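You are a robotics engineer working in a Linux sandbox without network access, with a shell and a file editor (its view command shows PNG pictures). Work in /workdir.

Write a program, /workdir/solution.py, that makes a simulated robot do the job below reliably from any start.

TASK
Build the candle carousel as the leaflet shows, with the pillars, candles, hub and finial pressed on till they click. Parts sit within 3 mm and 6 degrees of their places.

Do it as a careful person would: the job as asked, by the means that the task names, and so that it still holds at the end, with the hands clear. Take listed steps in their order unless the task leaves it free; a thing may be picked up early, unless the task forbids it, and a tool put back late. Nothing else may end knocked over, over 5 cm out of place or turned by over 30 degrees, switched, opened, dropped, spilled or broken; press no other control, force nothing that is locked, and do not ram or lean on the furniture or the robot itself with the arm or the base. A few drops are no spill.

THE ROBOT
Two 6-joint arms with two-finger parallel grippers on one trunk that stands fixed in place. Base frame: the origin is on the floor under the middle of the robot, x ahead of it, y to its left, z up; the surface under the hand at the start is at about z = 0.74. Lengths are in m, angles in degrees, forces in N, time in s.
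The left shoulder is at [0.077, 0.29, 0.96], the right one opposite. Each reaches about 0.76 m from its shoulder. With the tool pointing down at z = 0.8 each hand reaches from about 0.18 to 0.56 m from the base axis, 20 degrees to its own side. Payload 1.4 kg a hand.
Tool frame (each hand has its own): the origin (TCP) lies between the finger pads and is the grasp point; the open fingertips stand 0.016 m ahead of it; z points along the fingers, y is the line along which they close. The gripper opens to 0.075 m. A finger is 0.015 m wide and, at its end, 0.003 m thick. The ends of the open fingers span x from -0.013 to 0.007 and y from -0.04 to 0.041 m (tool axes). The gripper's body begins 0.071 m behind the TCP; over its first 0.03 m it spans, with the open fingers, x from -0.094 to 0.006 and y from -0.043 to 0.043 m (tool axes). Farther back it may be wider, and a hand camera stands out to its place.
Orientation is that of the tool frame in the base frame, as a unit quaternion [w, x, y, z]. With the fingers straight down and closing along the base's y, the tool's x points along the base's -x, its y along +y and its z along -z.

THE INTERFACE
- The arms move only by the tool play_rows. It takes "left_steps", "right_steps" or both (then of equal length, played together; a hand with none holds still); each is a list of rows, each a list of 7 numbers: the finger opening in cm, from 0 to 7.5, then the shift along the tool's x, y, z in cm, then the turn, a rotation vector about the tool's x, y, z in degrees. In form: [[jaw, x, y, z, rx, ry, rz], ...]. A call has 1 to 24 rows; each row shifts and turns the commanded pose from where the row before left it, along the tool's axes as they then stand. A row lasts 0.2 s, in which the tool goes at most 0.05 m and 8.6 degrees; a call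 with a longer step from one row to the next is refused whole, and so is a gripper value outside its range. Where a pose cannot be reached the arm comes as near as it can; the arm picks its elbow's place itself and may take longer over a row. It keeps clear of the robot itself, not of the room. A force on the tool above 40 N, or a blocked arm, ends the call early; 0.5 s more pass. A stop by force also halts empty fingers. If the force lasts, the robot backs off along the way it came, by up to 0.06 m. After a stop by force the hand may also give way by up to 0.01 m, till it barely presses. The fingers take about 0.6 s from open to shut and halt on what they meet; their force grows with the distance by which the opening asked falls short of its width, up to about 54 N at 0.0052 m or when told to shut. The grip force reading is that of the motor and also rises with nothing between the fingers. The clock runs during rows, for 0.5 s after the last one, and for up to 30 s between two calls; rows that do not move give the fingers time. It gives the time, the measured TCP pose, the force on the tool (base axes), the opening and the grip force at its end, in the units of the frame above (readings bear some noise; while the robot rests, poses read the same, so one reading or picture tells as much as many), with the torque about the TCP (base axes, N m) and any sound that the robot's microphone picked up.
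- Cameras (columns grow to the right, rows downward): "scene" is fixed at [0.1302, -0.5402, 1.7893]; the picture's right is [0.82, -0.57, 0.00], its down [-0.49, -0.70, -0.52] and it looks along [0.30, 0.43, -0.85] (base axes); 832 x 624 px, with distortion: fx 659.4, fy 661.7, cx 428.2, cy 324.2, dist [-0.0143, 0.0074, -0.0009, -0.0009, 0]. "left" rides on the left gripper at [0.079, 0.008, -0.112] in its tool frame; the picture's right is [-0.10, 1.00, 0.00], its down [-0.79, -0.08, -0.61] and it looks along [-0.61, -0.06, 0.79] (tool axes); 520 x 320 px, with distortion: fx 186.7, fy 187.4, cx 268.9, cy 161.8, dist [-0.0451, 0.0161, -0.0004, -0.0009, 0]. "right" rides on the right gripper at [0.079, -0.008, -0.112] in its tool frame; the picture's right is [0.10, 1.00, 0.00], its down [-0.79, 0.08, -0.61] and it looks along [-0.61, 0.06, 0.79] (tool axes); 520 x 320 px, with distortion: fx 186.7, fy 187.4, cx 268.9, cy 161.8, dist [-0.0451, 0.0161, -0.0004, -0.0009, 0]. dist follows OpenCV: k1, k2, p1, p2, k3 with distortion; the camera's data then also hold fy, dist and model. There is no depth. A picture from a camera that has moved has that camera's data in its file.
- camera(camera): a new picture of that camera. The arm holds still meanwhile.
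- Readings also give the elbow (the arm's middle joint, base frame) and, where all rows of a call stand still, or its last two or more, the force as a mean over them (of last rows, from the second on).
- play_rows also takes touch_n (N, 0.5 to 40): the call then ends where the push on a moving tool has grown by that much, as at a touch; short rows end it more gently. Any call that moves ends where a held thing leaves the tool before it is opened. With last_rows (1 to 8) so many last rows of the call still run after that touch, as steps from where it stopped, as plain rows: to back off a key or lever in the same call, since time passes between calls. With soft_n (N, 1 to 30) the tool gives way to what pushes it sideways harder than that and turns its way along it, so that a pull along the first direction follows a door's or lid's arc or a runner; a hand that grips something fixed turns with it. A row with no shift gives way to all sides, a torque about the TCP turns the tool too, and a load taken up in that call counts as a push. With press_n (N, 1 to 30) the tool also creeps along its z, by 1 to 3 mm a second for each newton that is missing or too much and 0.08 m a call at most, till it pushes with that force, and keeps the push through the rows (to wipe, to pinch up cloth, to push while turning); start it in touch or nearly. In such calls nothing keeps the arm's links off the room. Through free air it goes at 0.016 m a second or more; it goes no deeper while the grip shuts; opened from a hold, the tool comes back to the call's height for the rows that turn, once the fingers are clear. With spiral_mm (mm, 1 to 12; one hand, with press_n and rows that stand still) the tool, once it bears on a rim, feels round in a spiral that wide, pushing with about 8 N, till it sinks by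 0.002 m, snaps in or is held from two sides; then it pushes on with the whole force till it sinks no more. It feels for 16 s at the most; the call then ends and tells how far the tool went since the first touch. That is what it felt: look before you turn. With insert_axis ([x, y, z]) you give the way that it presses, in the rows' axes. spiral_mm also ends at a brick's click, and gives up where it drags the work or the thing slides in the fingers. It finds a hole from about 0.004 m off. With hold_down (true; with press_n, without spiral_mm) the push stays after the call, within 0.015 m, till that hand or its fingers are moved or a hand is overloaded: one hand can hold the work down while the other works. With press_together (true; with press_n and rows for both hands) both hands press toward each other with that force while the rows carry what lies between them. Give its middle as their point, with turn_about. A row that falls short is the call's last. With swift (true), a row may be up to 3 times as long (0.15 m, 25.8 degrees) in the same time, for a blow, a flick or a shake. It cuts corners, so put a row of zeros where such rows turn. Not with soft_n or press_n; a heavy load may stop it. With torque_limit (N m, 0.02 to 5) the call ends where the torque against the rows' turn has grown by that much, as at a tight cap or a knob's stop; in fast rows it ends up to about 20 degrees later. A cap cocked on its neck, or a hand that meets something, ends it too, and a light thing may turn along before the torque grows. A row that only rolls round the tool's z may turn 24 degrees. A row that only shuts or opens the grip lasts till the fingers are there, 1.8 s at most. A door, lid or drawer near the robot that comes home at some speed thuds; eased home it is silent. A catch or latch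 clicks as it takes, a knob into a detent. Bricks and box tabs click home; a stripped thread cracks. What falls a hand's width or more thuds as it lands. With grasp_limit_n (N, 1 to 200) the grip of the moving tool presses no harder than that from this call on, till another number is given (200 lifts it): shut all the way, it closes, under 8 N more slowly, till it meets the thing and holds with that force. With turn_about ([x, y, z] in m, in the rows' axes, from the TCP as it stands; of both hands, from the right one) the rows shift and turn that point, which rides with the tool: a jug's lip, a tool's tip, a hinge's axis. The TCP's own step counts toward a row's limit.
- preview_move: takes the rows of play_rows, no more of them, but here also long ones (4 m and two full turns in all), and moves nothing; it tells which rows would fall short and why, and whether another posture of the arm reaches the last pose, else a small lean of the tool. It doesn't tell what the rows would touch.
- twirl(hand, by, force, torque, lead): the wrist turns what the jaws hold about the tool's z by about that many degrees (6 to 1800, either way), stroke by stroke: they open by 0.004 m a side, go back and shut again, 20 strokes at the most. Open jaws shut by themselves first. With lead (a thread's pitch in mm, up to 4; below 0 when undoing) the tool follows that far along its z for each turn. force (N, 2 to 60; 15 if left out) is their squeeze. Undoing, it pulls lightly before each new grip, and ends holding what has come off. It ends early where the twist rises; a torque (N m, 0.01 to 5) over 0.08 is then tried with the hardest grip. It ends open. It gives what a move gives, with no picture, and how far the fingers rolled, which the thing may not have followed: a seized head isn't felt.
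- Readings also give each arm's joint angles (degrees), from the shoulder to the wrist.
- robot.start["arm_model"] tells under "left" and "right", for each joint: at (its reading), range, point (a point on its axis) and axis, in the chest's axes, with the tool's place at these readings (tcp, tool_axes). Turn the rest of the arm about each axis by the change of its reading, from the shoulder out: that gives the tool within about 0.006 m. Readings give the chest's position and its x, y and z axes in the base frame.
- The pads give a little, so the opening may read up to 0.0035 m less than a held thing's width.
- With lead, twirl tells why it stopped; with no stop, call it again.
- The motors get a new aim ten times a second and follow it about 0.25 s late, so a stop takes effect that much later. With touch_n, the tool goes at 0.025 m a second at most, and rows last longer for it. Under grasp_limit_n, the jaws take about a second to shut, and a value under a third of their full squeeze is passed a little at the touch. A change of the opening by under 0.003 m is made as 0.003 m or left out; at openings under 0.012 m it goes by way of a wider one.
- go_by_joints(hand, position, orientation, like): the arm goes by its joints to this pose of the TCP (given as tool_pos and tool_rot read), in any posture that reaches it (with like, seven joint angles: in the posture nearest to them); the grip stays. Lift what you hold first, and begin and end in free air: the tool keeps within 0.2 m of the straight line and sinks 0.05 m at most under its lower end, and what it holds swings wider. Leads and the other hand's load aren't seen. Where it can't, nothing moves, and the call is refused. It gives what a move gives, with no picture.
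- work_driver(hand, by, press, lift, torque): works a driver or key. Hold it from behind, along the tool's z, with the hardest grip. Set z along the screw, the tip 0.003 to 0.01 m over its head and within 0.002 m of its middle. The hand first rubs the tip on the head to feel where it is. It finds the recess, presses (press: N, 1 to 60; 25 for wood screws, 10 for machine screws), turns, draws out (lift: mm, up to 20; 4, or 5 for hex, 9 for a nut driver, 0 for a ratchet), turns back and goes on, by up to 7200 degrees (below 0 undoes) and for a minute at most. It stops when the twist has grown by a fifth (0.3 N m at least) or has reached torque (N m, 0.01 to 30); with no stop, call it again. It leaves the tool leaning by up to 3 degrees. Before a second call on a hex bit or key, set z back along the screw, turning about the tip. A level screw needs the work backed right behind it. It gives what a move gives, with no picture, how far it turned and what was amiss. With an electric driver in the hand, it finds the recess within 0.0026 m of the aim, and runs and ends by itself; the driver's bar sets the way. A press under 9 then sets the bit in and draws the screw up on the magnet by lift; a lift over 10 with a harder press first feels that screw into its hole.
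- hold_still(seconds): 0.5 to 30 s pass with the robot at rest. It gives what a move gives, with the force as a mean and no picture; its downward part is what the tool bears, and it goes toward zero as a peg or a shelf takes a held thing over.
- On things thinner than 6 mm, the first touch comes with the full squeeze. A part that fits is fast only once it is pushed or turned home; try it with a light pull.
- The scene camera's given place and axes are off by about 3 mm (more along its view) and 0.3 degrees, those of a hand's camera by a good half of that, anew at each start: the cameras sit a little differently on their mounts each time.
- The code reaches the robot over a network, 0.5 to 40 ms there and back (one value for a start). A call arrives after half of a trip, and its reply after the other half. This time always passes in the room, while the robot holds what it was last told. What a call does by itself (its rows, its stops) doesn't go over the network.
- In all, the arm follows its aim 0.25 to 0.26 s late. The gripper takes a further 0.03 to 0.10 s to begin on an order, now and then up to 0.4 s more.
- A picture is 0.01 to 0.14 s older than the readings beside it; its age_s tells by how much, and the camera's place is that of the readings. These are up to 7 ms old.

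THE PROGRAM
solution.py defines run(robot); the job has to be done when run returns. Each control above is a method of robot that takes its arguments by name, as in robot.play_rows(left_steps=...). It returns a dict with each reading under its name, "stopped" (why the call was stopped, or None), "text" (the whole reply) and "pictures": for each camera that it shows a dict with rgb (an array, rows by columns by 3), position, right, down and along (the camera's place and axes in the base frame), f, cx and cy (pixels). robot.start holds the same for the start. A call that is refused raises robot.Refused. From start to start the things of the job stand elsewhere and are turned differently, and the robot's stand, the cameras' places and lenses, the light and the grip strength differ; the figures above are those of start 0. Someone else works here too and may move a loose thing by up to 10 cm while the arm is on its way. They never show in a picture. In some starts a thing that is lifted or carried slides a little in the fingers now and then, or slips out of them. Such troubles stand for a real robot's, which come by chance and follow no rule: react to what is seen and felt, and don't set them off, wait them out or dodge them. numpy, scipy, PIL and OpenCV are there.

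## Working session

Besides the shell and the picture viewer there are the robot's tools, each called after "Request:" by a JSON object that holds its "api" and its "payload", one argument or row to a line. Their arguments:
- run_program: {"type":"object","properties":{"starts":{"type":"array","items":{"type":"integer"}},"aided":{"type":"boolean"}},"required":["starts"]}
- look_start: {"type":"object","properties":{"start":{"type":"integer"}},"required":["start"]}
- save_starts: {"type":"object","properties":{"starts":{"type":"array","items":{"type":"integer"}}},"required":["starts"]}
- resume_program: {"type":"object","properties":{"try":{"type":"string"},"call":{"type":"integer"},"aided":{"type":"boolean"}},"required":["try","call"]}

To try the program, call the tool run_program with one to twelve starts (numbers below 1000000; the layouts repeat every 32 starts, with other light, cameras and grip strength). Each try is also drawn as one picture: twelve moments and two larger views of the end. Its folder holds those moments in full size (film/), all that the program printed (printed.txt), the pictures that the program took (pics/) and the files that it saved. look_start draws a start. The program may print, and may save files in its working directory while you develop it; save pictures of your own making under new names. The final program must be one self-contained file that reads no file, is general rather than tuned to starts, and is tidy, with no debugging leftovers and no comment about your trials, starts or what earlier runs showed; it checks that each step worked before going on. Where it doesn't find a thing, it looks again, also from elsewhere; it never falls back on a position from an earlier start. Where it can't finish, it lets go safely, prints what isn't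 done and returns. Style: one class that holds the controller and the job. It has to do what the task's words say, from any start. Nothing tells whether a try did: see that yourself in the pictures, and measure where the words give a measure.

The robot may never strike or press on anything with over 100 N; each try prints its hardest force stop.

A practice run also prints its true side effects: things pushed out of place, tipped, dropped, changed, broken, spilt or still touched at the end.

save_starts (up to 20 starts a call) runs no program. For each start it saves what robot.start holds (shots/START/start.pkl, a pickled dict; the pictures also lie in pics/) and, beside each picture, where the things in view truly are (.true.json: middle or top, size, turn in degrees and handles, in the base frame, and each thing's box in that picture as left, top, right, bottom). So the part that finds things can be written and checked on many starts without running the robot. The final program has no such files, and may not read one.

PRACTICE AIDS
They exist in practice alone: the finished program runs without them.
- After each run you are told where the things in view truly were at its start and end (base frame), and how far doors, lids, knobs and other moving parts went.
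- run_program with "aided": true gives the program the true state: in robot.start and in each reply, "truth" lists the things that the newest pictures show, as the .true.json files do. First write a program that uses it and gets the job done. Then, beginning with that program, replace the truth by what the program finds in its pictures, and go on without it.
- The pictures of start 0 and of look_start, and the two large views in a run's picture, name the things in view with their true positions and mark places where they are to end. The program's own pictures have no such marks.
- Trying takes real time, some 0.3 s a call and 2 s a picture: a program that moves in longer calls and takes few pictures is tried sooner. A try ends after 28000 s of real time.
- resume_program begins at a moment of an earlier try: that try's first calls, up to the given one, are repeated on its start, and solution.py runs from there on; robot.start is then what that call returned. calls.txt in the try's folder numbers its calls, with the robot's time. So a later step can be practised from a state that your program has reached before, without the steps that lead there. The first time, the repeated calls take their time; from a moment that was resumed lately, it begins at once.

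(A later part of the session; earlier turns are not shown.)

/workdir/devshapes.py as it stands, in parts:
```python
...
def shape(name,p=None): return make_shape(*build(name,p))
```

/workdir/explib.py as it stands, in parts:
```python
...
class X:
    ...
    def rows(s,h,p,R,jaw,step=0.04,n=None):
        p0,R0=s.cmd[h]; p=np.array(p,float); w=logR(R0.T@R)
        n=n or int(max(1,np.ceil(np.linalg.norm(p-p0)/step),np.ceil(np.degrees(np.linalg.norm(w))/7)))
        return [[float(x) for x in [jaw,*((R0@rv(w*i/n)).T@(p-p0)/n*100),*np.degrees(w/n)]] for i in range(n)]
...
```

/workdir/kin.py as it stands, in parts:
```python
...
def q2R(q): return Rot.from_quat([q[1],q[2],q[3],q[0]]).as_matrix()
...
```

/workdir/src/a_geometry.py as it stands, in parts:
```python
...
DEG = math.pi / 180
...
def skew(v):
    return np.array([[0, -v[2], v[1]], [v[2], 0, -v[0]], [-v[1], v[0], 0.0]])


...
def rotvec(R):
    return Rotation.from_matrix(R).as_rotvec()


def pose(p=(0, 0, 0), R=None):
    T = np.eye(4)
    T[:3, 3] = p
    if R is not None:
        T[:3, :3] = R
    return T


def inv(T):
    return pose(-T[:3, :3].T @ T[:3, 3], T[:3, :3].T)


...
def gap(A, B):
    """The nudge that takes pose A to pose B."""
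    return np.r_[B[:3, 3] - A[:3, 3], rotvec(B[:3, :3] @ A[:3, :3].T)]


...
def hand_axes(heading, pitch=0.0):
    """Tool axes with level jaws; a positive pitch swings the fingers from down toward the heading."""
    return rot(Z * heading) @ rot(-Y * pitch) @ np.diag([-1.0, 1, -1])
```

```bash
cd /workdir; cat devshapes.py; cat params.json | head -c 3000; echo; cat devview.py t1.py explib.py kin.py
```

```text
"""parametric shapes for calibration"""
import sys; sys.path.insert(0,'/workdir/src')
from b_shapes import *
import json,os
P0=dict(
base=dict(R=115,h=16,rp=72,hp=4.5,rc=98,dish=15,hd=18,cup=9.2,hc=32,ci=7.6,br=8.5,hb=26,bi=4),
rack=dict(a=75,b=75,h=17,x=55,y=52,r1=4.2,r2=7.6,r3=4.6),
block=dict(a=38,h=25,r=4.3),
tray=dict(a=89,b=105,h=6,x=75,w=14,H=22,s=3.6,y=75),
yoke=dict(r=72,w=15,h=11,hh=4.6,b=14,H=25,c=4),
turntable=dict(pin=3.5,z1=22,R=52,z2=32,rh=34,hh=4,c=8,z3=122,k=9.5,z4=130,rod=3.5,H=197),
tree=dict(t=3.5,z1=14,r1=13,z2=31,r2=7.5,r3=10.5,z3=45,r4=5.5,r5=7.5,H=63),
pillar=dict(p=4,z1=12,R=8.5,z2=15,z3=18,z4=21,z5=25,n=6,z6=29,b=7.5,z7=34,s=6,m=7.3,z8=116,z9=121,z10=125,z11=129,z12=132,z13=135,z14=138,q=4,H=150),
candle=dict(r=7,z1=62,z2=69,t=2,H=74),
hub=dict(b=20,z1=8,R=30,z2=22,rh=21,s=3.6,p=3.5,H=34),
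finial=dict(r=6.5,z1=10,n=5.8,z2=12,R=8,z3=22,z4=33,m=3.5,H=46),
vane=dict(p=3,hp=12,w=4.5,hs=9,x0=-3,x1=42,zb=4.5,t=1.2,xa=40,wa=7,xb=64,wb=18,xc=106,wc=22.5,xd=110,wd=18.5,ang=30),
finger=dict(zt=16,ta=-7,tb=3,tt=2.5,zm=-15,ma=-22,mb=7,mt=7,mi=0,zb=-58,ba=-85,bb=3,bt=25,bi=2),
palm=dict(z0=-71,x0=-94,x1=6,y=43),
)
P=json.load(open('/workdir/params.json')) if os.path.exists('/workdir/params.json') else {}
P={k:{**v,**{a:b for a,b in P.get(k,{}).items() if a in v}} for k,v in P0.items()}
from types import SimpleNamespace as NS
def build(name,p=None):
    p=NS(**(p or P[name.replace('fingerm','finger')])); c=[];h=[];sp=1.5
    T3=[k*120*DEG for k in range(3)]
    if name=='base':
        sp=3;c=lathe([(0,p.R),(p.h,p.R)],BROWN)+lathe([(p.h,p.br),(p.hb,p.br)],BRASS)+round_hole(p.hb,p.bi)
        for a in T3:
            at=tuple(polar(p.rc,a+30*DEG)[:2])
            c+=round_hole(p.h,p.hp,tuple(polar(p.rp,a+90*DEG)[:2]))+lathe([(p.h,p.dish),(p.hd,p.dish),(p.hd,p.cup),(p.hc,p.cup)],BRASS,at)+round_hole(p.hc,p.ci,at)
    if name=='rack':
        sp=3;h=[box(-p.a,p.a,-p.b,p.b,0,p.h,TAN)]
        for y in(-p.y,0,p.y):
            for x,r in((-p.x,p.r1),(0,p.r2),(p.x,p.r3)): c+=round_hole(p.h,r,(x,y))
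    if name=='block':
        sp=3;h=[box(-p.a,p.a,-p.a,p.a,0,p.h,TAN)];c=round_hole(p.h,p.r)
    if name=='tray':
        sp=3;h=[box(-p.a,p.a,-p.b,p.b,0,p.h,TAN)]
        for x in(-p.x,p.x):
            h+=[box(x-p.w,x+p.w,-p.b,p.b,p.h,p.H,TAN)]+[square_hole(p.H,p.s,pose((x,y,0))) for y in(-p.y,0,p.y)]
    if name=='yoke':
        sp=2;c=lathe([(p.h,p.b),(p.H,p.b)],BROWN)+round_hole(p.H,p.c)
        for a in T3:
            at=tuple(polar(p.r,a+90*DEG)[:2]); c+=lathe([(0,p.w),(p.h,p.w)],BROWN,at)+round_hole(p.h,p.hh,at)
            h+=[box(0,p.r,-p.w,p.w,0,p.h,BROWN,spin(a+90*DEG))]
    if name=='turntable':
        sp=2;c=lathe([(0,p.pin,STEEL),(p.z1,p.pin),(p.z1,p.R),(p.z2,p.R),(p.z2,p.c),(p.z3,p.c),(p.z3,p.k),(p.z4,p.k),(p.z4,p.rod,STEEL),(p.H,p.rod)],PALE)
        for a in T3: c+=round_hole(p.z2,p.hh,tuple(polar(p.rh,a+90*DEG)[:2]))
    if name=='tree':
        c=lathe([(0,p.t,BROWN),(p.z1,p.t),(p.z1,p.r1),(p.z2,p.r2),(p.z2,p.r3),(p.z3,p.r4),(p.z3,p.r5),(p.H,0.5)],GREEN)
    if name=='pillar':
        c=lathe([(0,p.p),(p.z1,p.p),(p.z1,p.R),(p.z2,p.R,RED),(p.z3,p.R),(p.z4,p.R),(p.z5,p.n),(p.z6,p.b),(p.z7,p.s),(75,p.m),(p.z8,p.s),(p.z9,p.b),(p.z10,p.n),(p.z11,p.R),(p.z12,p.R,RED),(p.z13,p.R),(p.z14,p.R),(p.z14,p.q),(p.H,p.q)],PALE)
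    if name=='candle':
        c=lathe([(0,p.r),(p.z1,p.r),(p.z2,p.t)],RED)
    if name=='hub':
        c=lathe([(0,p.b),(p.z1,p.b),(p.z1,p.R),(p.z2,p.R),(p.z2,p.p,PALE),(p.H,p.p)],RED)
        h=[square_hole(p.z2,p.s,spin(k*60*DEG)@pose((p.rh,0,0))) for k in range(6)]
    if name=='finial':
        c=lathe([(0,p.r),(p.z1,p.r),(p.z2,p.n),(p.z3,p.R),(p.z4,p.m),(p.H,0.6)],BRASS)
    if name=='vane':
        half=[(p.xa,p.wa),(p.xb,p.wb),(p.xc,p.wc),(p.xd,p.wd)]
        h=[box(-p.p,p.p,-p.p,p.p,-p.hp,0,PALE),box(p.x0,p.x1,-p.w,p.w,0,p.hs,PALE),prism(half+[(x,-y) for x,y in half[::-1]],-p.t,p.t,PALE,pose((0,0,p.zb),rot(X*p.ang*DEG)))]
    if name in('finger','fingerm'):
        sg=1 if name=='finger' else -1; sp=2
        sec=lambda z,a,b,i,o:[(a,sg*i,z),(b,sg*i,z),(b,sg*o,z),(a,sg*o,z)]
        A,B,C=sec(p.zt,p.ta,p.tb,0,p.tt),sec(p.zm,p.ma,p.mb,p.mi,p.mt),sec(p.zb,p.ba,p.bb,p.bi,p.bt)
        h=[(np.array(B+A),DARK),(np.array(C+B),DARK),(np.array(sec(-72,p.ba,p.bb,p.bi,p.bt)+C),DARK)]
    if name=='palm':
        sp=4;h=[box(p.x0,p.x1,-p.y,p.y,-100,-64,DARK)]
    return c,h,sp
def shape(name,p=None): return make_shape(*build(name,p))
{"base": {"R": 115, "h": 16.373573916288276, "rp": 73.26945603110268, "hp": 4.902366773037844, "rc": 98.20990726852592, "dish": 14.408280908557899, "hd": 19.38859351238457, "cup": 9.809841816971007, "hc": 30.031682139701072, "ci": 6.868192025111612, "br": 8.766002243487875, "hb": 24.67366818905389, "bi": 3.8792888559418675}, "rack": {"a": 78.29925480528169, "b": 75.24117456143718, "h": 19.309407431089102, "x": 55.59567123749989, "y": 52.09199189190468, "r1": 4.354271268196763, "r2": 8.106300661519635, "r3": 4.1349502422069095}, "block": {"a": 40.13662202972321, "h": 28.350720712900596, "r": 4.538822570571606}, "tray": {"a": 95.45541586269741,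 "b": 105.45837651446558, "h": 6.088692660878879, "x": 75.08967933571573, "w": 13.985028684872763, "H": 24.253973611910343, "s": 3.6156637249405765, "y": 75.30639172429672}, "yoke": {"r": 71.4844680029314, "w": 14.803718353850252, "h": 9.676309729008109, "hh": 5.0711823606962545, "b": 13.708002192678096, "H": 24.404129038424475, "c": 4.0958341659698405}, "turntable": {"pin": 3.560229427519547, "z1": 23.73289631099511, "R": 52, "z2": 32.53960677879568, "rh": 34.044198459083354, "hh": 3.8710794739200267, "c": 7.083856377566918, "z3": 118.434354563914, "k": 8.060136261267225, "z4": 128.65167361926652, "rod": 3.9109741243406178, "H": 197}, "tree": {"t": 4.0289587845162576, "z1": 8.990927264181158, "r1": 13.150437334453684, "z2": 31.964443616014727, "r2": 10.426102540215158, "r3": 11.2043825161255, "z3": 42.15137019462412, "r4": 7.792584124477122, "r5": 7.805792157006738, "H": 63.125713226182086}, "pillar": {"p": 3.5261781414088835, "z1": 14.500630719292058, "R": 9.063928814469195, "z2": 14.51807661932773, "z3": 18.618795644753707, "z4": 18.634443921815283, "z5": 25.539532630912756, "n": 8.398327446367567, "z6": 32.59065745479404, "b": 8.410832968909562, "z7": 37.17268970475503, "s": 7.091851726357446, "m": 8.247642958590314, "z8": 111.10432642703921, "z9": 115.8263115707434, "z10": 130.69742364026078, "z11": 130.960145762912, "z12": 130.9673973098261, "z13": 134.92962688786224, "z14": 139.95331191030328, "q": 4.576493358444297, "H": 150}, "candle": {"r": 6.870666804211933, "z1": 66.8453417036644, "z2": 71.200863662305, "t": 4.194501199518337, "H": 74.0}, "hub": {"b": 20.063740628335832, "z1": 11.735173399371025, "R": 27.924427996149365, "z2": 28.812971493221653, "rh": 19.052634149061337, "s": 3.737458600104423, "p": 2.9328398840106322, "H": 40.507335218461776}, "finial": {"r":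 8.160869102328958, "z1": 7.606757433461763, "n": 8.154426804149917, "z2": 9.05561148270109, "R": 9.528963585943236, "z3": 24.82385892243211, "z4": 34.14330439337513, "m": 5.962775154101859, "H": 46.07016802912382}, "vane": {"p": 3.473573580716849, "hp": 11.9583027459008, "w": 4.888955867315593, "hs": 10.709042723242163, "x0": -4.51229207720258, "x1": 42.32624080661215, "zb": 5.498633469990086, "t": -0.00012669718758578138, "xa": 40.59482762554051, "wa": 7.382062438734083, "xb": 61.27023847333472, "wb": 17.443515318831327, "xc": 102.95071454
import sys; sys.path.insert(0,'/workdir/src')
from d_fit import *
def draw(view,things,scale=2,crop=None,only=None,col=(0,255,255)):
    """overlay visible outline points"""
    im=cv2.resize(np.clip(view.image[...,::-1],0,255).astype(np.uint8),None,fx=scale,fy=scale,interpolation=cv2.INTER_CUBIC)
    eye=view.T[:3,3]; solids=[(t.shape,world(t,view.hands)) for t in list(things)+view.robot]
    for i,(sh,T) in enumerate(solids):
        if only is not None and i not in only: continue
        p,t=outline_points(sh,apply(inv(T),eye)); p=apply(T,p)
        uv=project(view,p); ok=in_picture(view,uv)
        if not ok.any(): continue
        p=p[ok];uv=uv[ok]
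        dep=cast(solids,eye,unit(p-eye))[0]
        for u in uv[dep>np.linalg.norm(p-eye,axis=1)-1e-3]:
            x,y=np.round((u+0.5)*scale-0.5).astype(int); im[y:y+1+(scale>4),x:x+1+(scale>4)]=col
    if crop is not None:
        x,y,w=crop; pad=int(w*scale)+2
        im=cv2.copyMakeBorder(im,pad,pad,pad,pad,0); x0=int((np.clip(x,0,view.image.shape[1])-w/2)*scale)+pad;y0=int((np.clip(y,0,view.image.shape[0])-w/2)*scale)+pad
        im=im[y0:y0+int(w*scale),x0:x0+int(w*scale)]
    return im
def tile(ims,cols,out='/workdir/v/m.png'):
    h=max(i.shape[0] for i in ims);w=max(i.shape[1] for i in ims);rows=(len(ims)+cols-1)//cols
    M=np.zeros((rows*h,cols*w,3),np.uint8)
    for k,i in enumerate(ims): M[k//cols*h:k//cols*h+i.shape[0],k%cols*w:k%cols*w+i.shape[1]]=i
    cv2.imwrite(out,M)
from devview import *; from devshapes import *
import pickle,time
from kin import q2R
np.set_printoptions(precision=2,suppress=True,linewidth=170)
S={n:shape(n) for n in list(P)+['fingerm']}
def thing(kind,T,sp=None,parent=None): return Frame(T,sp,parent,kind,S[kind])
def world0():
    W={}; flat=spread(0.5,0,0,0.5)
    W['base']=thing('base',pose((.504,.101,.74))@spin(-93*DEG),flat)
    W['rack']=r=thing('rack',pose((.371,-.138,.74))@spin(-2*DEG),flat)
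    for i,y in enumerate((.052,0,-.052)):
        W[f'pillar{i}']=thing('pillar',pose((.055,y,.010)),None,r);W[f'candle{i}']=thing('candle',pose((0,y,.006)),None,r)
    for i,p in enumerate([(.485,-.121),(.272,.006),(.299,-.045)]): W[f'tree{i}']=thing('tree',pose((*p,.74)),spread(.5,0,0))
    W['yoke']=thing('yoke',pose((.622,-.37,.74))@spin(-167*DEG)@pose((0,-.018,0)),flat)
    W['tray']=t=thing('tray',pose((.4115,.39,.74)),spread(2,0,0,1))
    W['vane4']=thing('vane',pose((.075,0,.023)),spread(.5,3),t)
    return W
def hand_view(name,pic,r,mount=None):
    Tr=pose(r[name+'_tool_pos'],q2R(r[name+'_tool_rot']))
    hand=Frame(Tr,spread(8,3)); cam=mount or Frame(inv(Tr)@camera_pose(pic),spread(1.5,0.2),name)
    v=make_view(name,pic,cam); v.hands={name:hand}; o=r[name+'_opening']/2
    v.robot=[thing('finger',pose((0,o,0)),None,name),thing('fingerm',pose((0,-o,0)),None,name),thing('palm',pose(),None,name)]
    return v
if __name__=='__main__':
    W=world0(); th=list(W.values())
    L=pickle.load(open('runs/005_start0/log.pkl','rb'))
    ims=[]
    for i,e in enumerate(L):
        if e['cam']=='scene': continue
        v=hand_view('right',e['pic'],e['r']); h=v.hands['right']; t=time.time()
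        aim_camera(v,th,th,5); t1=time.time()
        f=fit([v],th,th,[h],(6,4,3,2,1.5))
        g=gap(h.mean,h.T); print(i,np.array(agreement(f)),g[:3]*1000,g[3:]/DEG,'tool',h.mean[:3,:3].T@g[3:]/DEG,np.array(e['r']['right_joint angles'])[[0,1,3,4,5,6]],round(t1-t,2),round(time.time()-t1,2))
        if i in(1,5,8,10,15,16): ims.append(draw(v,th,1.6))
    tile(ims,2)
import sys,os,time,pickle
import numpy as np
from kin import *
np.set_printoptions(precision=4,suppress=True,linewidth=150)
class X:
    def __init__(s,robot):
        s.robot=robot; s.r=robot.start; s.log=[]; s.f=open('log.txt','w')
        s.cmd={h:(np.array(robot.start[h+'_tool_pos']),q2R(robot.start[h+'_tool_rot'])) for h in('left','right')}
        s.jaw={'left':7.5,'right':7.5}
    def p(s,*a): print(*a,file=s.f,flush=True)
    def rows(s,h,p,R,jaw,step=0.04,n=None):
        p0,R0=s.cmd[h]; p=np.array(p,float); w=logR(R0.T@R)
        n=n or int(max(1,np.ceil(np.linalg.norm(p-p0)/step),np.ceil(np.degrees(np.linalg.norm(w))/7)))
        return [[float(x) for x in [jaw,*((R0@rv(w*i/n)).T@(p-p0)/n*100),*np.degrees(w/n)]] for i in range(n)]
    def move(s,h,p,R=None,jaw=None,step=0.04,n=None,**kw):
        if jaw is not None: s.jaw[h]=jaw
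        if R is None: R=s.cmd[h][1]
        p=np.array(p,float)
        rows=s.rows(h,p,R,s.jaw[h],step,n)
        for i in range(0,len(rows),24):
            r=s.robot.play_rows(**{h+'_steps':rows[i:i+24]},**kw)
        s.cmd[h]=(p,R); s.r=r
        s.p(h,'t',r['t'],'cmd',p,'err',(np.array(r[h+'_tool_pos'])-p)*1000,np.degrees(logR(q2R(r[h+'_tool_rot'])@R.T)).round(1),r[h+'_ft_force'],r[h+'_opening'],r['stopped'],extra(r))
        return r
    def grip(s,h,jaw,**kw):
        return s.move(h,s.cmd[h][0],None,jaw,**kw)
    def pic(s,c):
        r=s.robot.camera(camera=c); s.log.append(dict(cam=c,pic=r['pictures'][c],truth=r.get('truth'),r={k:v for k,v in s.r.items() if k not in('pictures','truth')}))
        s.truth=r.get('truth')
        return r
    def save(s): pickle.dump(s.log,open('log.pkl','wb'))
def extra(r):
    std=('t:','left_','right_','chest','left joints','right joints')
    return [l for l in r['text'].split('\n') if not l.startswith(std)]
import numpy as np
from scipy.spatial.transform import Rotation as Rot
def rv(v): return Rot.from_rotvec(v).as_matrix()
def logR(R): return Rot.from_matrix(R).as_rotvec()
def q2R(q): return Rot.from_quat([q[1],q[2],q[3],q[0]]).as_matrix()
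def R2q(R):
    q=Rot.from_matrix(R).as_quat(); return [q[3],q[0],q[1],q[2]]
def tool_R(heading,pitch=0.0):
    """fingers down, camera side facing away from heading; pitch>0 points the fingers toward heading"""
    R0=np.diag([-1.,1,-1])
    return rv([0,0,np.radians(heading)])@rv([0,-np.radians(pitch),0])@R0
class Arm:
    def __init__(s,m,chest):
        idx=[0,1,3,4,5,6]
        s.at=np.radians(np.array(m['at'])[idx]); s.lim=np.radians(np.array(m['range'])[idx])
        s.pt=np.array(m['point'])[idx]+chest; a=np.array(m['axis'])[idx]; s.ax=a/np.linalg.norm(a,axis=1)[:,None]
        s.tcp=np.array(m['tcp'])+chest; u,_,v=np.linalg.svd(np.array(m['tool_axes']).T); s.R=u@v
    def fk(s,q,full=False):
        R=np.eye(3);t=np.zeros(3);P=[];A=[]
        for i in range(6):
            P.append(R@s.pt[i]+t);A.append(R@s.ax[i])
            Ri=rv(s.ax[i]*(q[i]-s.at[i]))
            t=R@(s.pt[i]-Ri@s.pt[i])+t;R=R@Ri
        p=R@s.tcp+t
        if full: return p,R@s.R,np.array(P),np.array(A)
        return p,R@s.R
    def ik(s,p,R,q0=None):
        q=s.at.copy() if q0 is None else np.array(q0,float)
        for it in range(60):
            pp,RR,P,A=s.fk(q,True)
            e=np.r_[p-pp,0.2*logR(R@RR.T)]
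            if np.linalg.norm(e)<1e-5: break
            J=np.r_[np.cross(A,pp-P).T,0.2*A.T]
            dq=J.T@np.linalg.solve(J@J.T+1e-4*np.eye(6),e)
            dq*=min(1,0.4/max(1e-9,abs(dq).max()))
            q=np.clip(q+dq,s.lim[:,0],s.lim[:,1])
        return q,np.linalg.norm(e)
```

```bash
cd /workdir; ls v start0/pics runs; cat armerr.py; python3 - <<'E'
import pickle
s=pickle.load(open('shots/0/start.pkl','rb'))
print({k:v for k,v in s.items() if k not in('pictures','text')})
E
```

```text
runs:
002_start1
004_start0
005_start0
006_start0
007_start0
008_start0

start0/pics:
000_left.json
000_left.png
000_right.json
000_right.png
000_scene.json
000_scene.png

v:
a.png
m.png
m2.png
from calib import *
from kin import Arm
views,W,mounts=pickle.load(open('calib1.pkl','rb'))
d=pickle.load(open('shots/0/start.pkl','rb'))
for h in HANDS:
    a=Arm(d['arm_model'][h],np.array(d['chest position']))
    m=mounts[h];g=gap(m.mean,m.T);print(h,'mount',m.mean[:3,3]*1000,g[:3]*1000,g[3:]/DEG)
    vs=[v for v in views if v.name==h and v.cache['agree'][1]>350 and v.cache['agree'][0]>0.65]
    E=[];F={};fk=[]
    for v in vs:
        q=np.radians(v.cache['q']);p,R,Pt,A=a.fk(q,True);hand=v.hands[h]
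        fk.append(gap(pose(p,R),hand.mean))
        E.append(gap(hand.mean,hand.T));J=np.r_[np.cross(A,p-Pt).T,A.T]
        # gravity torques of point masses
        ms=[(0.6,(Pt[1]+Pt[2])/2,2),(0.4,Pt[2],2),(0.5,(Pt[2]+Pt[3])/2,3),(0.35,Pt[3],3),(0.35,Pt[4],4),(0.7,Pt[5]+R[:,2]*0.03,6)]
        tau=np.array([sum(np.cross(c-Pt[i],[0,0,-9.81*m_])@A[i] for m_,c,n in ms if n>i) for i in range(6)])
        f=dict(dq=J,sag=(J*tau)[:,1:5],play=(J*np.tanh(tau/0.1))[:,3:5],tool=np.block([[R,np.zeros((3,3))],[np.zeros((3,3)),R]]),toolrot=np.r_[np.zeros((3,3)),R],base=np.block([[np.eye(3),-skew(p-Pt[0])],[np.zeros((3,3)),np.eye(3)]]),scale=J*(q-np.radians([0,30,90,60,90,0])),shift=np.r_[np.eye(3),np.zeros((3,3))])
        for k in f: F.setdefault(k,[]).append(f[k])
    E=np.array(E);u=np.array([1000]*3+[1/DEG]*3);w=u*[1,1,1,4,4,4]
    print(len(vs),'fk vs reading',(np.abs(fk)*u).max(0));print('raw mean',(E*u).mean(0),'rms',np.sqrt(((E*u)**2).mean(0)))
    for combo in (['dq'],['dq','sag'],['dq','tool'],['dq','base'],['dq','toolrot'],['dq','sag','tool'],['dq','sag','base'],['dq','sag','play'],['dq','sag','tool','base'],['dq','sag','tool','base','play'],['dq','sag','tool','base','play','scale']):
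        A=np.concatenate([np.array(F[k]) for k in combo],2);M=(A*w[:,None]).reshape(-1,A.shape[2])
        x=np.linalg.solve(M.T@M+np.eye(M.shape[1])*100,M.T@(E*w).ravel());r=(E-A@x)*u
        print(combo,np.sqrt((r**2).mean(0)),(x/DEG) if len(combo)<4 else '')
{'stopped': None, 't': 0.0, 'left_tool_pos': [0.3034, 0.138, 1.0146], 'left_tool_rot': [-0.001, 0.002, 1.0, -0.003], 'left_ft_force': [-0.5, -0.8, -0.6], 'left_ft_torque': [0.03, -0.01, -0.02], 'left_opening': 0.0751, 'left_finger_force': 0.1, 'left_joint angles': [29.3, 13.2, 0.0, 81.9, 84.8, 89.7, 29.1], 'left_elbow': [0.1299, 0.261, 1.217], 'right_tool_pos': [0.3081, -0.1218, 1.0023], 'right_tool_rot': [-0.01, -0.002, 1.0, -0.005], 'right_ft_force': [0.0, -0.8, 0.4], 'right_ft_torque': [-0.04, -0.02, 0.0], 'right_opening': 0.0751, 'right_finger_force': 0.0, 'right_joint angles': [31.3, 16.8, 0.0, 80.3, 84.0, 89.9, 31.2], 'right_elbow': [0.142, -0.2499, 1.2131], 'chest position': [0.0001, 0.0, 0.9598], 'chest axes': [[1.0, 0.0, 0.0], [0.0, 1.0, 0.0], [0.0, 0.0, 1.0]], 'arm_model': {'left': {'at': [29.32, 13.22, 0.0, 81.9, 84.79, 89.71, 29.12], 'range': [[-148.0, 173.0], [-88.0, 118.0], [0.0, 0.0], [2.0, 175.0], [-88.0, 88.0], [2.0, 178.0], [-118.0, 118.0]], 'point': [[0.06, 0.3, -0.0409], [0.0774, 0.2902, 0.0], [0.0774, 0.2902, 0.0], [0.1301, 0.2606, 0.257], [0.3475, 0.1385, 0.2949], [0.3821, 0.1191, 0.2209], [0.3476, 0.1383, 0.1856]], 'axis': [[0.0, 0.0, -1.0], [0.4897, 0.8719, 0.0], [0.0, 0.0, 0.0], [0.4897, 0.8719, 0.0], [0.4897, 0.8719, 0.0], [0.8719, -0.4897, 0.0015], [0.0012, 0.0051, 1.0]], 'slides': [False, False, False, False, False, False, False], 'tcp': [0.3034, 0.1378, 0.0546], 'tool_axes': [[-1.0, 0.0035, 0.0012], [0.0035, 1.0, -0.0051], [-0.0012, -0.0051, -1.0]]}, 'right': {'at': [31.33, 16.85, 0.0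, 80.3, 84.0, 89.86, 31.17], 'range': [[-148.0, 173.0], [-88.0, 118.0], [0.0, 0.0], [2.0, 175.0], [-88.0, 88.0], [2.0, 178.0], [-118.0, 118.0]], 'point': [[0.06, -0.3, -0.0409], [0.0771, -0.2896, 0.0], [0.0771, -0.2896, 0.0], [0.1424, -0.2498, 0.2527], [0.3565, -0.1195, 0.2817], [0.3889, -0.0998, 0.2069], [0.3545, -0.1206, 0.1724]], 'axis': [[0.0, 0.0, 1.0], [-0.52, 0.8542, 0.0], [0.0, 0.0, 0.0], [-0.52, 0.8542, 0.0], [-0.52, 0.8542, 0.0], [-0.854, -0.5199, 0.0201], [-0.0184, -0.0083, -0.9998]], 'slides': [False, False, False, False, False, False, False], 'tcp': [0.3081, -0.1218, 0.0423], 'tool_axes': [[-0.9998, -0.0027, 0.0184], [-0.0029, 1.0, -0.0083], [-0.0184, -0.0083, -0.9998]]}}}
```

View /workdir/start0/pics/000_scene.png

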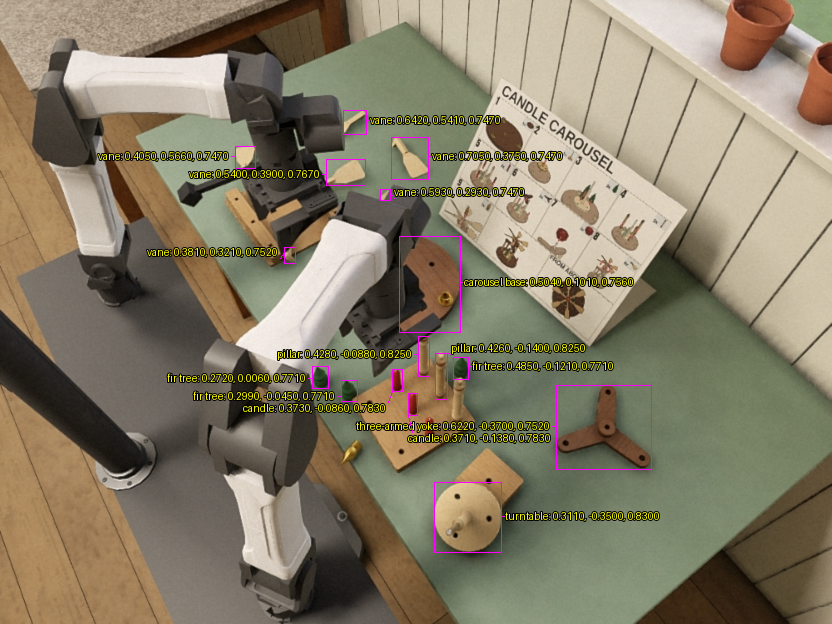

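```bash
cd /workdir; cat > src/a2_kinematics.py <<'E'
from a_geometry import *
# ---------------------------------------------------------------- arm kinematics

SIDE = {"left": -1, "right": 1}
SHOULDER = np.array([0.0201, 0, 0.0409])                    # from the first joint
UPPER_ARM, FOREARM, WRIST_LINK = 0.264, np.array([0.245, 0, 0.06]), 0.0741
WRIST_TO_TCP = np.array([0.0441, 0, 0.1663])                # tool axes
FLANGE_TO_TOOL = np.array([[0, 0, 1], [0, 1, 0], [-1, 0, 0.0]])
JOINT_RANGE = np.array([(-110, 110), (-30, 118), (2, 175), (-88, 88), (2, 178), (-118, 118)]) * DEG


def about(axis, angles):
    """Rotation matrices about a unit axis for an array of angles."""
    k, angles = skew(axis), np.asarray(angles)[..., None, None]
    return np.eye(3) + np.sin(angles) * k + (1 - np.cos(angles)) * (k @ k)


def poses(positions, matrices):
    T = np.zeros(np.broadcast_shapes(positions.shape[:-1], matrices.shape[:-2]) + (4, 4))
    T[..., :3, :3], T[..., :3, 3], T[..., 3, 3] = matrices, positions, 1
    return T


def linkage(arm, q):
    """Points and axes of the six joints, and the tool's pose, for an array of joint angles."""
    side, q = SIDE[arm.name], np.moveaxis(q, -1, 0)
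    turret = about(Z, side * q[0])
    upper = turret @ about(Y, q[1])
    fore = upper @ about(Y, q[2] - math.pi / 2)
    link = fore @ about(Y, q[3])
    wrist = link @ about(Z, -side * (q[4] - math.pi / 2))
    tool = wrist @ about(X, side * q[5]) @ FLANGE_TO_TOOL
    shoulder = arm.foot + turret @ SHOULDER
    elbow = shoulder + UPPER_ARM * upper[..., 2]
    knuckle = elbow + fore @ FOREARM
    centre = knuckle + WRIST_LINK * link[..., 0]
    points = np.stack([arm.foot + 0 * centre, shoulder, elbow, knuckle, centre, centre], -2)
    axes = np.stack([turret[..., 2], *[turret[..., 1]] * 3, link[..., 2], wrist[..., 0]], -2)
    return points, axes, poses(centre + tool @ WRIST_TO_TCP, tool)


def joints_for(arm, T):
    """Joint angles for an array of tool poses, and how far (rad) they stay from limits and full stretch."""
    side = SIDE[arm.name]
    centre = T[..., :3, 3] - T[..., :3, :3] @ WRIST_TO_TCP - arm.foot
    heading = np.arctan2(centre[..., 1], centre[..., 0])
    M = about(Z, -heading) @ T[..., :3, :3] @ FLANGE_TO_TOOL.T
    pitch, swivel = np.arctan2(-M[..., 2, 0], M[..., 0, 0]), np.arcsin(np.clip(M[..., 1, 0], -1, 1))
    roll = np.arctan2(-M[..., 1, 2], M[..., 1, 1])
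    out = np.hypot(centre[..., 0], centre[..., 1]) - SHOULDER[0] - WRIST_LINK * np.cos(pitch)
    up = centre[..., 2] - SHOULDER[2] + WRIST_LINK * np.sin(pitch)
    length, kink = np.linalg.norm(FOREARM), math.atan2(FOREARM[2], FOREARM[0])
    cosine = (out ** 2 + up ** 2 - UPPER_ARM ** 2 - length ** 2) / (2 * UPPER_ARM * length)
    bend = np.arccos(np.clip(cosine, -1, 1))
    q2 = np.arctan2(out, up) - np.arctan2(length * np.sin(bend), UPPER_ARM + length * np.cos(bend))
    q3 = bend + kink
    q = np.stack([side * heading, q2, q3, pitch - q2 - q3 + math.pi / 2, math.pi / 2 - side * swivel, side * roll], -1)
    room = np.minimum(q - JOINT_RANGE[:, 0], JOINT_RANGE[:, 1] - q).min(-1)
    return q, np.minimum(room, np.where(cosine < 1, 0.5 * (bend - 12 * DEG), -cosine))
E
cat > solution.py <<'E'
import sys; sys.path.insert(0,'/workdir/src'); sys.path.insert(0,'/workdir')
from a2_kinematics import *
from types import SimpleNamespace as NS
from kin import q2R
import time,pickle
def run(robot):
    s=robot.start; rng=np.random.default_rng(0); out=[]
    h='right'; arm=NS(name=h,foot=np.array(s['chest position'])+s['arm_model'][h]['point'][0])
    T0=pose(s[h+'_tool_pos'],q2R(s[h+'_tool_rot']))
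    q0,room=joints_for(arm,T0); print(q0/DEG,s[h+'_joint angles'],room,gap(linkage(arm,q0)[2],T0))
    t=time.time()
    for i in range(6):
        T=pose((rng.uniform(.15,.4),rng.uniform(-.5,0),rng.uniform(.76,.9)),hand_axes(rng.uniform(-2,2),rng.uniform(-.5,1.2)))
        d=inv(T0)@T
        r=robot.preview_move(right_steps=[[7.5,*(d[:3,3]*100).tolist(),*(rotvec(d[:3,:3])/DEG).tolist()]])
        print(joints_for(arm,T),list(r.keys()),r['text'],round(time.time()-t,2))
E
python3 - <<'E'
import pickle,numpy as np,json,glob
print({tuple(pickle.load(open(f'/workdir/shots/{i}/start.pkl','rb'))['chest position']) for i in range(32)})
for i in range(32):
    L=json.load(open(glob.glob(f'/workdir/shots/{i}/pics/*scene*.true.json')[0]))
    if i==0: print(str(L)[:600])
E
```

```text
{(-0.0001, 0.0, 0.9599), (0.0001, 0.0, 0.9601), (-0.0, -0.0, 0.9599), (-0.0002, 0.0, 0.9598), (0.0003, 0.0, 0.96), (0.0001, 0.0001, 0.9599), (-0.0001, -0.0001, 0.9599), (0.0001, -0.0, 0.96), (-0.0002, 0.0001, 0.96), (-0.0, 0.0001, 0.96), (0.0001, 0.0001, 0.9598), (0.0001, 0.0002, 0.9601), (0.0001, -0.0, 0.9599), (-0.0001, -0.0, 0.9601), (-0.0001, 0.0001, 0.96), (-0.0, -0.0, 0.9601), (-0.0, 0.0001, 0.9599), (0.0, -0.0001, 0.9602), (-0.0001, -0.0001, 0.9602), (0.0001, 0.0, 0.9598), (0.0001, 0.0, 0.9603), (0.0001, 0.0001, 0.9601), (0.0001, 0.0003, 0.96), (-0.0001, 0.0001, 0.9599), (-0.0001, -0.0001, 0.9601), (0.0, -0.0, 0.96)}
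{'time_s': 0.0, 'things': [{'name': 'carousel base', 'centre': [0.504, 0.101, 0.756], 'size': [0.23, 0.23, 0.032], 'yaw': -93.0, 'tilt': 0, 'foot_top_z': [0.74, 0.772], 'box': [399, 236, 460, 332]}, {'name': 'turntable', 'centre': [0.311, -0.35, 0.83], 'size': [0.104, 0.104, 0.197], 'yaw': -70.0, 'tilt': 25, 'foot_top_z': [0.716, 0.944], 'box': [434, 482, 501, 552]}, {'name': 'fir tree', 'centre': [0.485, -0.121, 0.771], 'size': [0.026, 0.026, 0.063], 'yaw': -172.0, 'tilt': 0, 'foot_top_z': [0.74, 0.803], 'box': [453, 357, 468, 379]}, {'name': 'fir tree', 'centre': [0.272, 0.006, 0.771], 'size
```

Request:
{"api": "run_program", "payload": {
  "starts": [0],
  "aided": true
}}

```text
start 0: the program ran to its end; ended at 0 s after 6 calls; force stops 0; side effects: none; picture: runs/009_start0/film.png
truly, at the start (base frame, m): carousel base middle [0.504, 0.101, 0.756], turned -93.0 degrees; turntable middle [0.311, -0.35, 0.83], turned -70.0 degrees; fir tree middle [0.485, -0.121, 0.771], turned -172.0 degrees; fir tree middle [0.272, 0.006, 0.771], turned 43.0 degrees; fir tree middle [0.299, -0.045, 0.771], turned -175.0 degrees; three-armed yoke middle [0.622, -0.37, 0.752], turned -167.0 degrees; vane middle [0.405, 0.566, 0.747], turned 64.0 degrees; vane middle [0.381, 0.321, 0.752], turned 61.0 degrees; vane middle [0.593, 0.293, 0.747], turned 10.0 degrees; vane middle [0.642, 0.541, 0.747], turned -177.0 degrees; vane middle [0.54, 0.39, 0.767], turned 0.0 degrees; vane middle [0.705, 0.375, 0.747], turned -95.0 degrees; pillar middle [0.428, -0.088, 0.825], turned -92.0 degrees; candle middle [0.373, -0.086, 0.783], turned -92.0 degrees; pillar middle [0.426, -0.14, 0.825], turned -92.0 degrees; candle middle [0.371, -0.138, 0.783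], turned -92.0 degrees
truly, at the end (base frame, m): carousel base middle [0.504, 0.101, 0.756], turned -93.0 degrees; turntable middle [0.311, -0.35, 0.83], turned -70.0 degrees; fir tree middle [0.485, -0.121, 0.771], turned -172.0 degrees; fir tree middle [0.272, 0.006, 0.771], turned 43.0 degrees; fir tree middle [0.299, -0.045, 0.771], turned -175.0 degrees; three-armed yoke middle [0.622, -0.37, 0.752], turned -167.0 degrees; vane middle [0.405, 0.566, 0.747], turned 64.0 degrees; vane middle [0.381, 0.321, 0.752], turned 61.0 degrees; vane middle [0.593, 0.293, 0.747], turned 10.0 degrees; vane middle [0.642, 0.541, 0.747], turned -177.0 degrees; vane middle [0.54, 0.39, 0.767], turned 0.0 degrees; vane middle [0.705, 0.375, 0.747], turned -95.0 degrees; pillar middle [0.428, -0.088, 0.825], turned -92.0 degrees; candle middle [0.373, -0.086, 0.783], turned -92.0 degrees; pillar middle [0.426, -0.14, 0.825], turned -92.0 degrees; candle middle [0.371, -0.138, 0.783], turned -92.0 degrees
[31.36048833 16.9549707  80.10508223 84.21679225 89.89546272 31.13014065] [31.3, 16.8, 0.0, 80.3, 84.0, 89.9, 31.2] 0.0660294315506893 [ 0.00000000e+00  2.77555756e-17  0.00000000e+00  1.09273703e-16
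 -3.46896996e-17 -1.97591686e-16]
(array([0.10070321, 0.62004676, 2.13387139, 0.88587501, 2.33335629,
       2.23785364]), np.float64(-0.17836512673924165)) ['stopped', 'text', 'right hand would fall short', 'truth', 'pictures'] right hand would fall short: row 1 (row 1: joint 6 at its end (1 is at the shoulder); short by 0.03 m and 10.0 degrees; no clear posture reaches the last pose from here; it does with the tool turned by [14.0, -5.0, 0.0] degrees about the base axes) 0.12
(array([ 0.39852135, -0.05861765,  2.8545362 , -0.73349229,  1.76901936,
        0.10506315]), np.float64(0.19978999516752305)) ['stopped', 'text', 'every row is in reach', 'truth', 'pictures'] every row is in reach 0.19
(array([-0.36857936,  0.32647895,  1.90675421,  0.84115471,  2.30873143,
        1.47108355]), np.float64(0.5884049627341239)) ['stopped', 'text', 'every row is in reach', 'truth', 'pictures'] every row is in reach 0.27
(array([1.02153774, 0.14927408, 2.24612398, 0.80149815, 1.78236047,
       1.8285637 ]), np.float64(0.2309248205214598)) ['stopped', 'text', 'right hand would fall short', 'truth', 'pictures'] right hand would fall short: row 1 (row 1: the arm would meet the robot's body; short by 0.013 m and 3.0 degrees; no clear posture reaches the last pose from here) 0.34
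(array([-1.24077497, -0.20102549,  2.53670261,  0.96019792,  1.04475222,
       -1.87115169]), np.float64(0.18833682547088593)) ['stopped', 'text', 'right hand would fall short', 'truth', 'pictures'] right hand would fall short: row 1 (row 1: the arm would meet the robot's body; short by 0.061 m and 8.0 degrees; no clear posture reaches the last pose from here) 0.42
(array([1.06724   , 0.01768665, 2.21250764, 0.33055046, 1.75366851,
       0.2702771 ]), np.float64(0.5412854241801677)) ['stopped', 'text', 'every row is in reach', 'truth', 'pictures'] every row is in reach 0.5
```

```bash
cd /workdir; cat > solution.py <<'E'
import sys; sys.path.insert(0,'/workdir/src'); sys.path.insert(0,'/workdir')
from a2_kinematics import *
from types import SimpleNamespace as NS
from kin import q2R
import time,pickle
def run(robot):
    s=robot.start; rng=np.random.default_rng(0); out=[]
    h='right'; arm=NS(name=h,foot=np.array(s['chest position'])+s['arm_model'][h]['point'][0])
    T0=pose(s[h+'_tool_pos'],q2R(s[h+'_tool_rot']))
    while len(out)<1800:
        near=len(out)<1300
        T=pose((rng.uniform(.15,.42 if near else .7),rng.uniform(-.6,0.0),rng.uniform(.75,.86 if rng.random()<.7 else 1.05)),hand_axes(rng.uniform(-2.5,2.5),rng.uniform(-.8,1.6)))
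        q,room=joints_for(arm,T)
        if room<0.03: continue
        d=inv(T0)@T
        r=robot.preview_move(right_steps=[[7.5,*(d[:3,3]*100).tolist(),*(rotvec(d[:3,:3])/DEG).tolist()]])
        out.append((T,q,room,r['text']))
    pickle.dump(out,open('/workdir/probe.pkl','wb'))
E
```

```text
(no output)
```

Request:
{"api": "run_program", "payload": {
  "starts": [0],
  "aided": true
}}

```text
start 0: the program ran to its end; ended at 45 s after 1800 calls; force stops 0; side effects: none; picture: runs/010_start0/film.png
truly, at the start (base frame, m): carousel base middle [0.504, 0.101, 0.756], turned -93.0 degrees; turntable middle [0.311, -0.35, 0.83], turned -70.0 degrees; fir tree middle [0.485, -0.121, 0.771], turned -172.0 degrees; fir tree middle [0.272, 0.006, 0.771], turned 43.0 degrees; fir tree middle [0.299, -0.045, 0.771], turned -175.0 degrees; three-armed yoke middle [0.622, -0.37, 0.752], turned -167.0 degrees; vane middle [0.405, 0.566, 0.747], turned 64.0 degrees; vane middle [0.381, 0.321, 0.752], turned 61.0 degrees; vane middle [0.593, 0.293, 0.747], turned 10.0 degrees; vane middle [0.642, 0.541, 0.747], turned -177.0 degrees; vane middle [0.54, 0.39, 0.767], turned 0.0 degrees; vane middle [0.705, 0.375, 0.747], turned -95.0 degrees; pillar middle [0.428, -0.088, 0.825], turned -92.0 degrees; candle middle [0.373, -0.086, 0.783], turned -92.0 degrees; pillar middle [0.426, -0.14, 0.825], turned -92.0 degrees; candle middle [0.371, -0.138, 0.783], turned -92.0 degrees
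truly, at the end (base frame, m): carousel base middle [0.504, 0.101, 0.756], turned -93.0 degrees; turntable middle [0.311, -0.35, 0.83], turned -70.0 degrees; fir tree middle [0.485, -0.121, 0.771], turned -172.0 degrees; fir tree middle [0.272, 0.006, 0.771], turned 43.0 degrees; fir tree middle [0.299, -0.045, 0.771], turned -175.0 degrees; three-armed yoke middle [0.622, -0.37, 0.752], turned -167.0 degrees; vane middle [0.405, 0.566, 0.747], turned 64.0 degrees; vane middle [0.381, 0.321, 0.752], turned 61.0 degrees; vane middle [0.593, 0.293, 0.747], turned 10.0 degrees; vane middle [0.642, 0.541, 0.747], turned -177.0 degrees; vane middle [0.54, 0.39, 0.767], turned 0.0 degrees; vane middle [0.705, 0.375, 0.747], turned -95.0 degrees; pillar middle [0.428, -0.088, 0.825], turned -92.0 degrees; candle middle [0.373, -0.086, 0.783], turned -92.0 degrees; pillar middle [0.426, -0.14, 0.825], turned -92.0 degrees; candle middle [0.371, -0.138, 0.783], turned -92.0 degrees
```

```bash
cd /workdir; cat > t3.py <<'E'
import sys; sys.path.insert(0,'/workdir/src')
from a2_kinematics import *
import pickle,re,collections
from types import SimpleNamespace as NS
np.set_printoptions(precision=2,suppress=True,linewidth=170)
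D=pickle.load(open('probe.pkl','rb'))
why=[(re.search(r'row 1: ([^;]*);',t) or [0,'ok'])[1] for _,_,_,t in D]
print(collections.Counter(why))
arm=NS(name='right',foot=np.array([.06,-.3,.9191]))
T=np.array([d[0] for d in D]);q=np.array([d[1] for d in D]);room=np.array([d[2] for d in D])
for w in set(why):
    if w!='ok' and 'body' not in w:
        ix=[i for i in range(len(D)) if why[i]==w][:6]
        print(w)
        for i in ix: print('  ',T[i,:3,3],q[i]/DEG,round(room[i]/DEG,1),re.search('short by[^;]*',D[i][3])[0])
bad=np.array(['body' in w for w in why]);ok=np.array([w=='ok' for w in why])
P,A,_=linkage(arm,q)
pts=dict(cam=T[:,:3,:3]@[.086,-.008,-.12]+T[:,:3,3],W=P[:,4],K=P[:,3],palm=T[:,:3,:3]@[-.044,0,-.08]+T[:,:3,3],tcp=T[:,:3,3])
for k,p in pts.items():
    print(k,'ok with smallest x:');i=np.flatnonzero(ok&(p[:,2]<.9)&(p[:,1]>-.42));print(p[i[np.argsort(p[i,0])[:8]]].round(3).tolist())
fr=np.min([p[:,0] for p in pts.values()],0)
i=np.flatnonzero(bad);i=i[np.argsort(-fr[i])[:10]]
for j in i: print({k:p[j].round(3).tolist() for k,p in pts.items()},q[j]/DEG)
E
python3 t3.py
```

```text
Counter({'ok': 1503, "the arm would meet the robot's body": 261, 'the arm would meet the other arm': 29, 'joint 4 at its end (1 is at the shoulder)': 7})
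joint 4 at its end (1 is at the shoulder)
   [ 0.31 -0.16  0.85] [ 48.68  48.1   89.1   79.95 118.37 -32.1 ] 8.1 short by 0.102 m and 65.0 degrees
   [ 0.33 -0.38  1.  ] [  9.45  -4.17 115.03  67.74 121.12 -92.69] 20.3 short by 0.212 m and 85.0 degrees
   [ 0.22 -0.03  0.9 ] [ 80.63  35.92  92.14  78.19 120.25 -45.6 ] 9.8 short by 0.117 m and 99.0 degrees
   [ 0.41 -0.22  0.97] [ 31.55  32.59  78.5   84.77 121.08 -61.17] 3.2 short by 0.132 m and 89.0 degrees
   [ 0.39 -0.09  0.96] [ 54.11  25.81  93.23  65.73 132.05 -82.89] 22.3 short by 0.083 m and 128.0 degrees
   [ 0.32 -0.27  1.02] [ 26.86   0.55  99.78  84.93 108.77 -74.07] 3.1 short by 0.12 m and 80.0 degrees
the arm would meet the other arm
   [ 0.2  -0.08  0.8 ] [ 75.3   42.35 104.65  60.68 110.59 -33.83] 27.3 short by 0.108 m and 55.0 degrees
   [ 0.16 -0.01  0.79] [ 76.59  38.51 101.89  49.13  94.04 -22.76] 33.4 short by 0.145 m and 51.0 degrees
   [ 0.3  -0.11  0.8 ] [ 57.33  50.38  92.13  66.56 115.43 -37.69] 21.4 short by 0.028 m and 15.0 degrees
   [ 0.26 -0.12  0.86] [ 54.68  46.69  85.59  82.83 105.46 -20.76] 5.2 short by 0.034 m and 19.0 degrees
   [ 0.23 -0.    0.79] [ 62.78  37.31 101.28  42.78  90.41 -16.75] 37.8 short by 0.085 m and 26.0 degrees
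   [ 0.36 -0.02  0.83] [ 60.77  50.5   80.7   71.6  151.43 115.58] 2.4 short by 0.081 m and 29.0 degrees
cam ok with smallest x:
[[0.057, -0.099, 0.882], [0.112, 0.013, 0.881], [0.113, -0.167, 0.893], [0.124, -0.174, 0.886], [0.125, -0.386, 0.897], [0.128, -0.095, 0.885], [0.14, -0.069, 0.885], [0.146, -0.353, 0.873]]
W ok with smallest x:
[[0.211, -0.216, 0.845], [0.214, -0.001, 0.876], [0.232, -0.081, 0.897], [0.233, -0.246, 0.872], [0.238, -0.087, 0.895], [0.24, -0.417, 0.876], [0.24, -0.154, 0.896], [0.247, -0.377, 0.894]]
K ok with smallest x:
[[0.216, -0.122, 0.897], [0.227, -0.121, 0.876], [0.255, -0.18, 0.897], [0.264, -0.327, 0.894], [0.272, -0.367, 0.88], [0.279, -0.095, 0.898], [0.38, -0.357, 0.887], [0.403, -0.074, 0.876]]
palm ok with smallest x:
[[0.219, -0.032, 0.897], [0.229, -0.187, 0.809], [0.231, -0.414, 0.859], [0.232, -0.102, 0.887], [0.232, -0.303, 0.86], [0.234, -0.36, 0.855], [0.234, -0.388, 0.844], [0.236, -0.042, 0.878]]
tcp ok with smallest x:
[[0.179, -0.031, 0.796], [0.183, -0.153, 0.752], [0.183, -0.025, 0.837], [0.185, -0.044, 0.757], [0.188, -0.403, 0.767], [0.188, -0.032, 0.888], [0.188, -0.194, 0.808], [0.192, -0.163, 0.823]]
{'cam': [0.283, -0.238, 0.837], 'W': [0.245, -0.154, 0.94], 'K': [0.235, -0.162, 1.013], 'palm': [0.231, -0.115, 0.864], 'tcp': [0.232, -0.116, 0.772]} [ 38.4   12.21 145.97  11.71  63.33 -68.35]
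{'cam': [0.232, -0.204, 0.9], 'W': [0.228, -0.067, 0.89], 'K': [0.243, -0.046, 0.96], 'palm': [0.227, -0.101, 0.811], 'tcp': [0.225, -0.174, 0.756]} [ 54.25  36.5  124.63  38.94 102.99 -31.59]
{'cam': [0.279, -0.274, 0.909], 'W': [0.227, -0.161, 0.969], 'K': [0.225, -0.163, 1.043], 'palm': [0.224, -0.153, 0.883], 'tcp': [0.236, -0.186, 0.799]} [ 39.77   3.93 145.43  28.69  84.29 -71.09]
{'cam': [0.218, -0.387, 0.977], 'W': [0.224, -0.255, 0.935], 'K': [0.244, -0.25, 1.007], 'palm': [0.219, -0.307, 0.866], 'tcp': [0.21, -0.39, 0.829]} [ 15.3    8.19 153.85  33.48 124.21 -63.7 ]
{'cam': [0.245, -0.242, 0.982], 'W': [0.209, -0.123, 0.921], 'K': [0.233, -0.093, 0.985], 'palm': [0.223, -0.183, 0.861], 'tcp': [0.243, -0.268, 0.836]} [ 50.05  25.84 135.56  50.12 124.91 -43.02]
{'cam': [0.22, -0.337, 0.888], 'W': [0.209, -0.454, 0.961], 'K': [0.203, -0.448, 1.034], 'palm': [0.207, -0.472, 0.876], 'tcp': [0.211, -0.446, 0.788]} [-45.93   4.05 148.34  20.27  99.69  52.58]
{'cam': [0.236, -0.346, 0.884], 'W': [0.202, -0.473, 0.927], 'K': [0.202, -0.474, 1.001], 'palm': [0.203, -0.471, 0.841], 'tcp': [0.217, -0.427, 0.762]} [-50.69  15.43 146.09  19.35  88.62  57.69]
{'cam': [0.209, -0.473, 0.944], 'W': [0.222, -0.346, 0.891], 'K': [0.214, -0.344, 0.965], 'palm': [0.213, -0.403, 0.827], 'tcp': [0.199, -0.488, 0.797]} [-15.86  18.51 162.3   -6.83 131.77 -98.98]
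{'cam': [0.214, -0.311, 0.912], 'W': [0.276, -0.201, 0.858], 'K': [0.318, -0.182, 0.916], 'palm': [0.244, -0.25, 0.794], 'tcp': [0.197, -0.323, 0.766]} [ 24.63  42.77 131.47  43.9  111.31 -24.84]
{'cam': [0.209, -0.45, 0.952], 'W': [0.196, -0.314, 0.972], 'K': [0.194, -0.313, 1.046], 'palm': [0.197, -0.331, 0.887], 'tcp': [0.199, -0.389, 0.818]} [ -5.68 -16.36 161.59  33.23 101.19 -97.95]
```

```bash
cd /workdir; cat > solution.py <<'E'
import sys; sys.path.insert(0,'/workdir/src'); sys.path.insert(0,'/workdir')
from a2_kinematics import *
from types import SimpleNamespace as NS
from kin import q2R
import time,pickle
def run(robot):
    s=robot.start; rng=np.random.default_rng(0); out=[]
    for h,sg in(('right',-1),('left',1)):
        arm=NS(name=h,foot=np.array(s['chest position'])+s['arm_model'][h]['point'][0])
        cmd=pose(s[h+'_tool_pos'],q2R(s[h+'_tool_rot']))
        def go(q,n=1):
            nonlocal cmd
            q0=joints_for(arm,cmd)[0]; rows=[]
            for T in linkage(arm,np.linspace(q0,q,n+1)[1:])[2]:
                d=inv(cmd)@T; cmd=T; rows.append([7.5,*(d[:3,3]*100).tolist(),*(rotvec(d[:3,:3])/DEG).tolist()])
            r=robot.play_rows(**{h+'_steps':rows})
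            R=pose(r[h+'_tool_pos'],q2R(r[h+'_tool_rot']))
            out.append((h,q,joints_for(arm,R)[0],np.array(r[h+'_joint angles'])[[0,1,3,4,5,6]]*DEG,cmd,R,r[h+'_ft_force'],n,r['t']))
        for T in (pose((.55,sg*.3,.97),hand_axes(0,.6)),pose((.35,sg*.4,.9),hand_axes(.5,0))):
            q0=joints_for(arm,T)[0]; go(q0,16); v=rng.choice([-1,1],6)
            q=q0.copy()
            for i in range(60):
                v=np.where(rng.random(6)<.2,-v,v); v=np.where(abs(q-q0)>2.5*DEG,-np.sign(q-q0),v)
                q=q+v*rng.uniform(.1,.5,6)*DEG*(1 if i<45 else 3); go(q)
    pickle.dump(out,open('/workdir/play.pkl','wb'))
E
```

```text
(no output)
```

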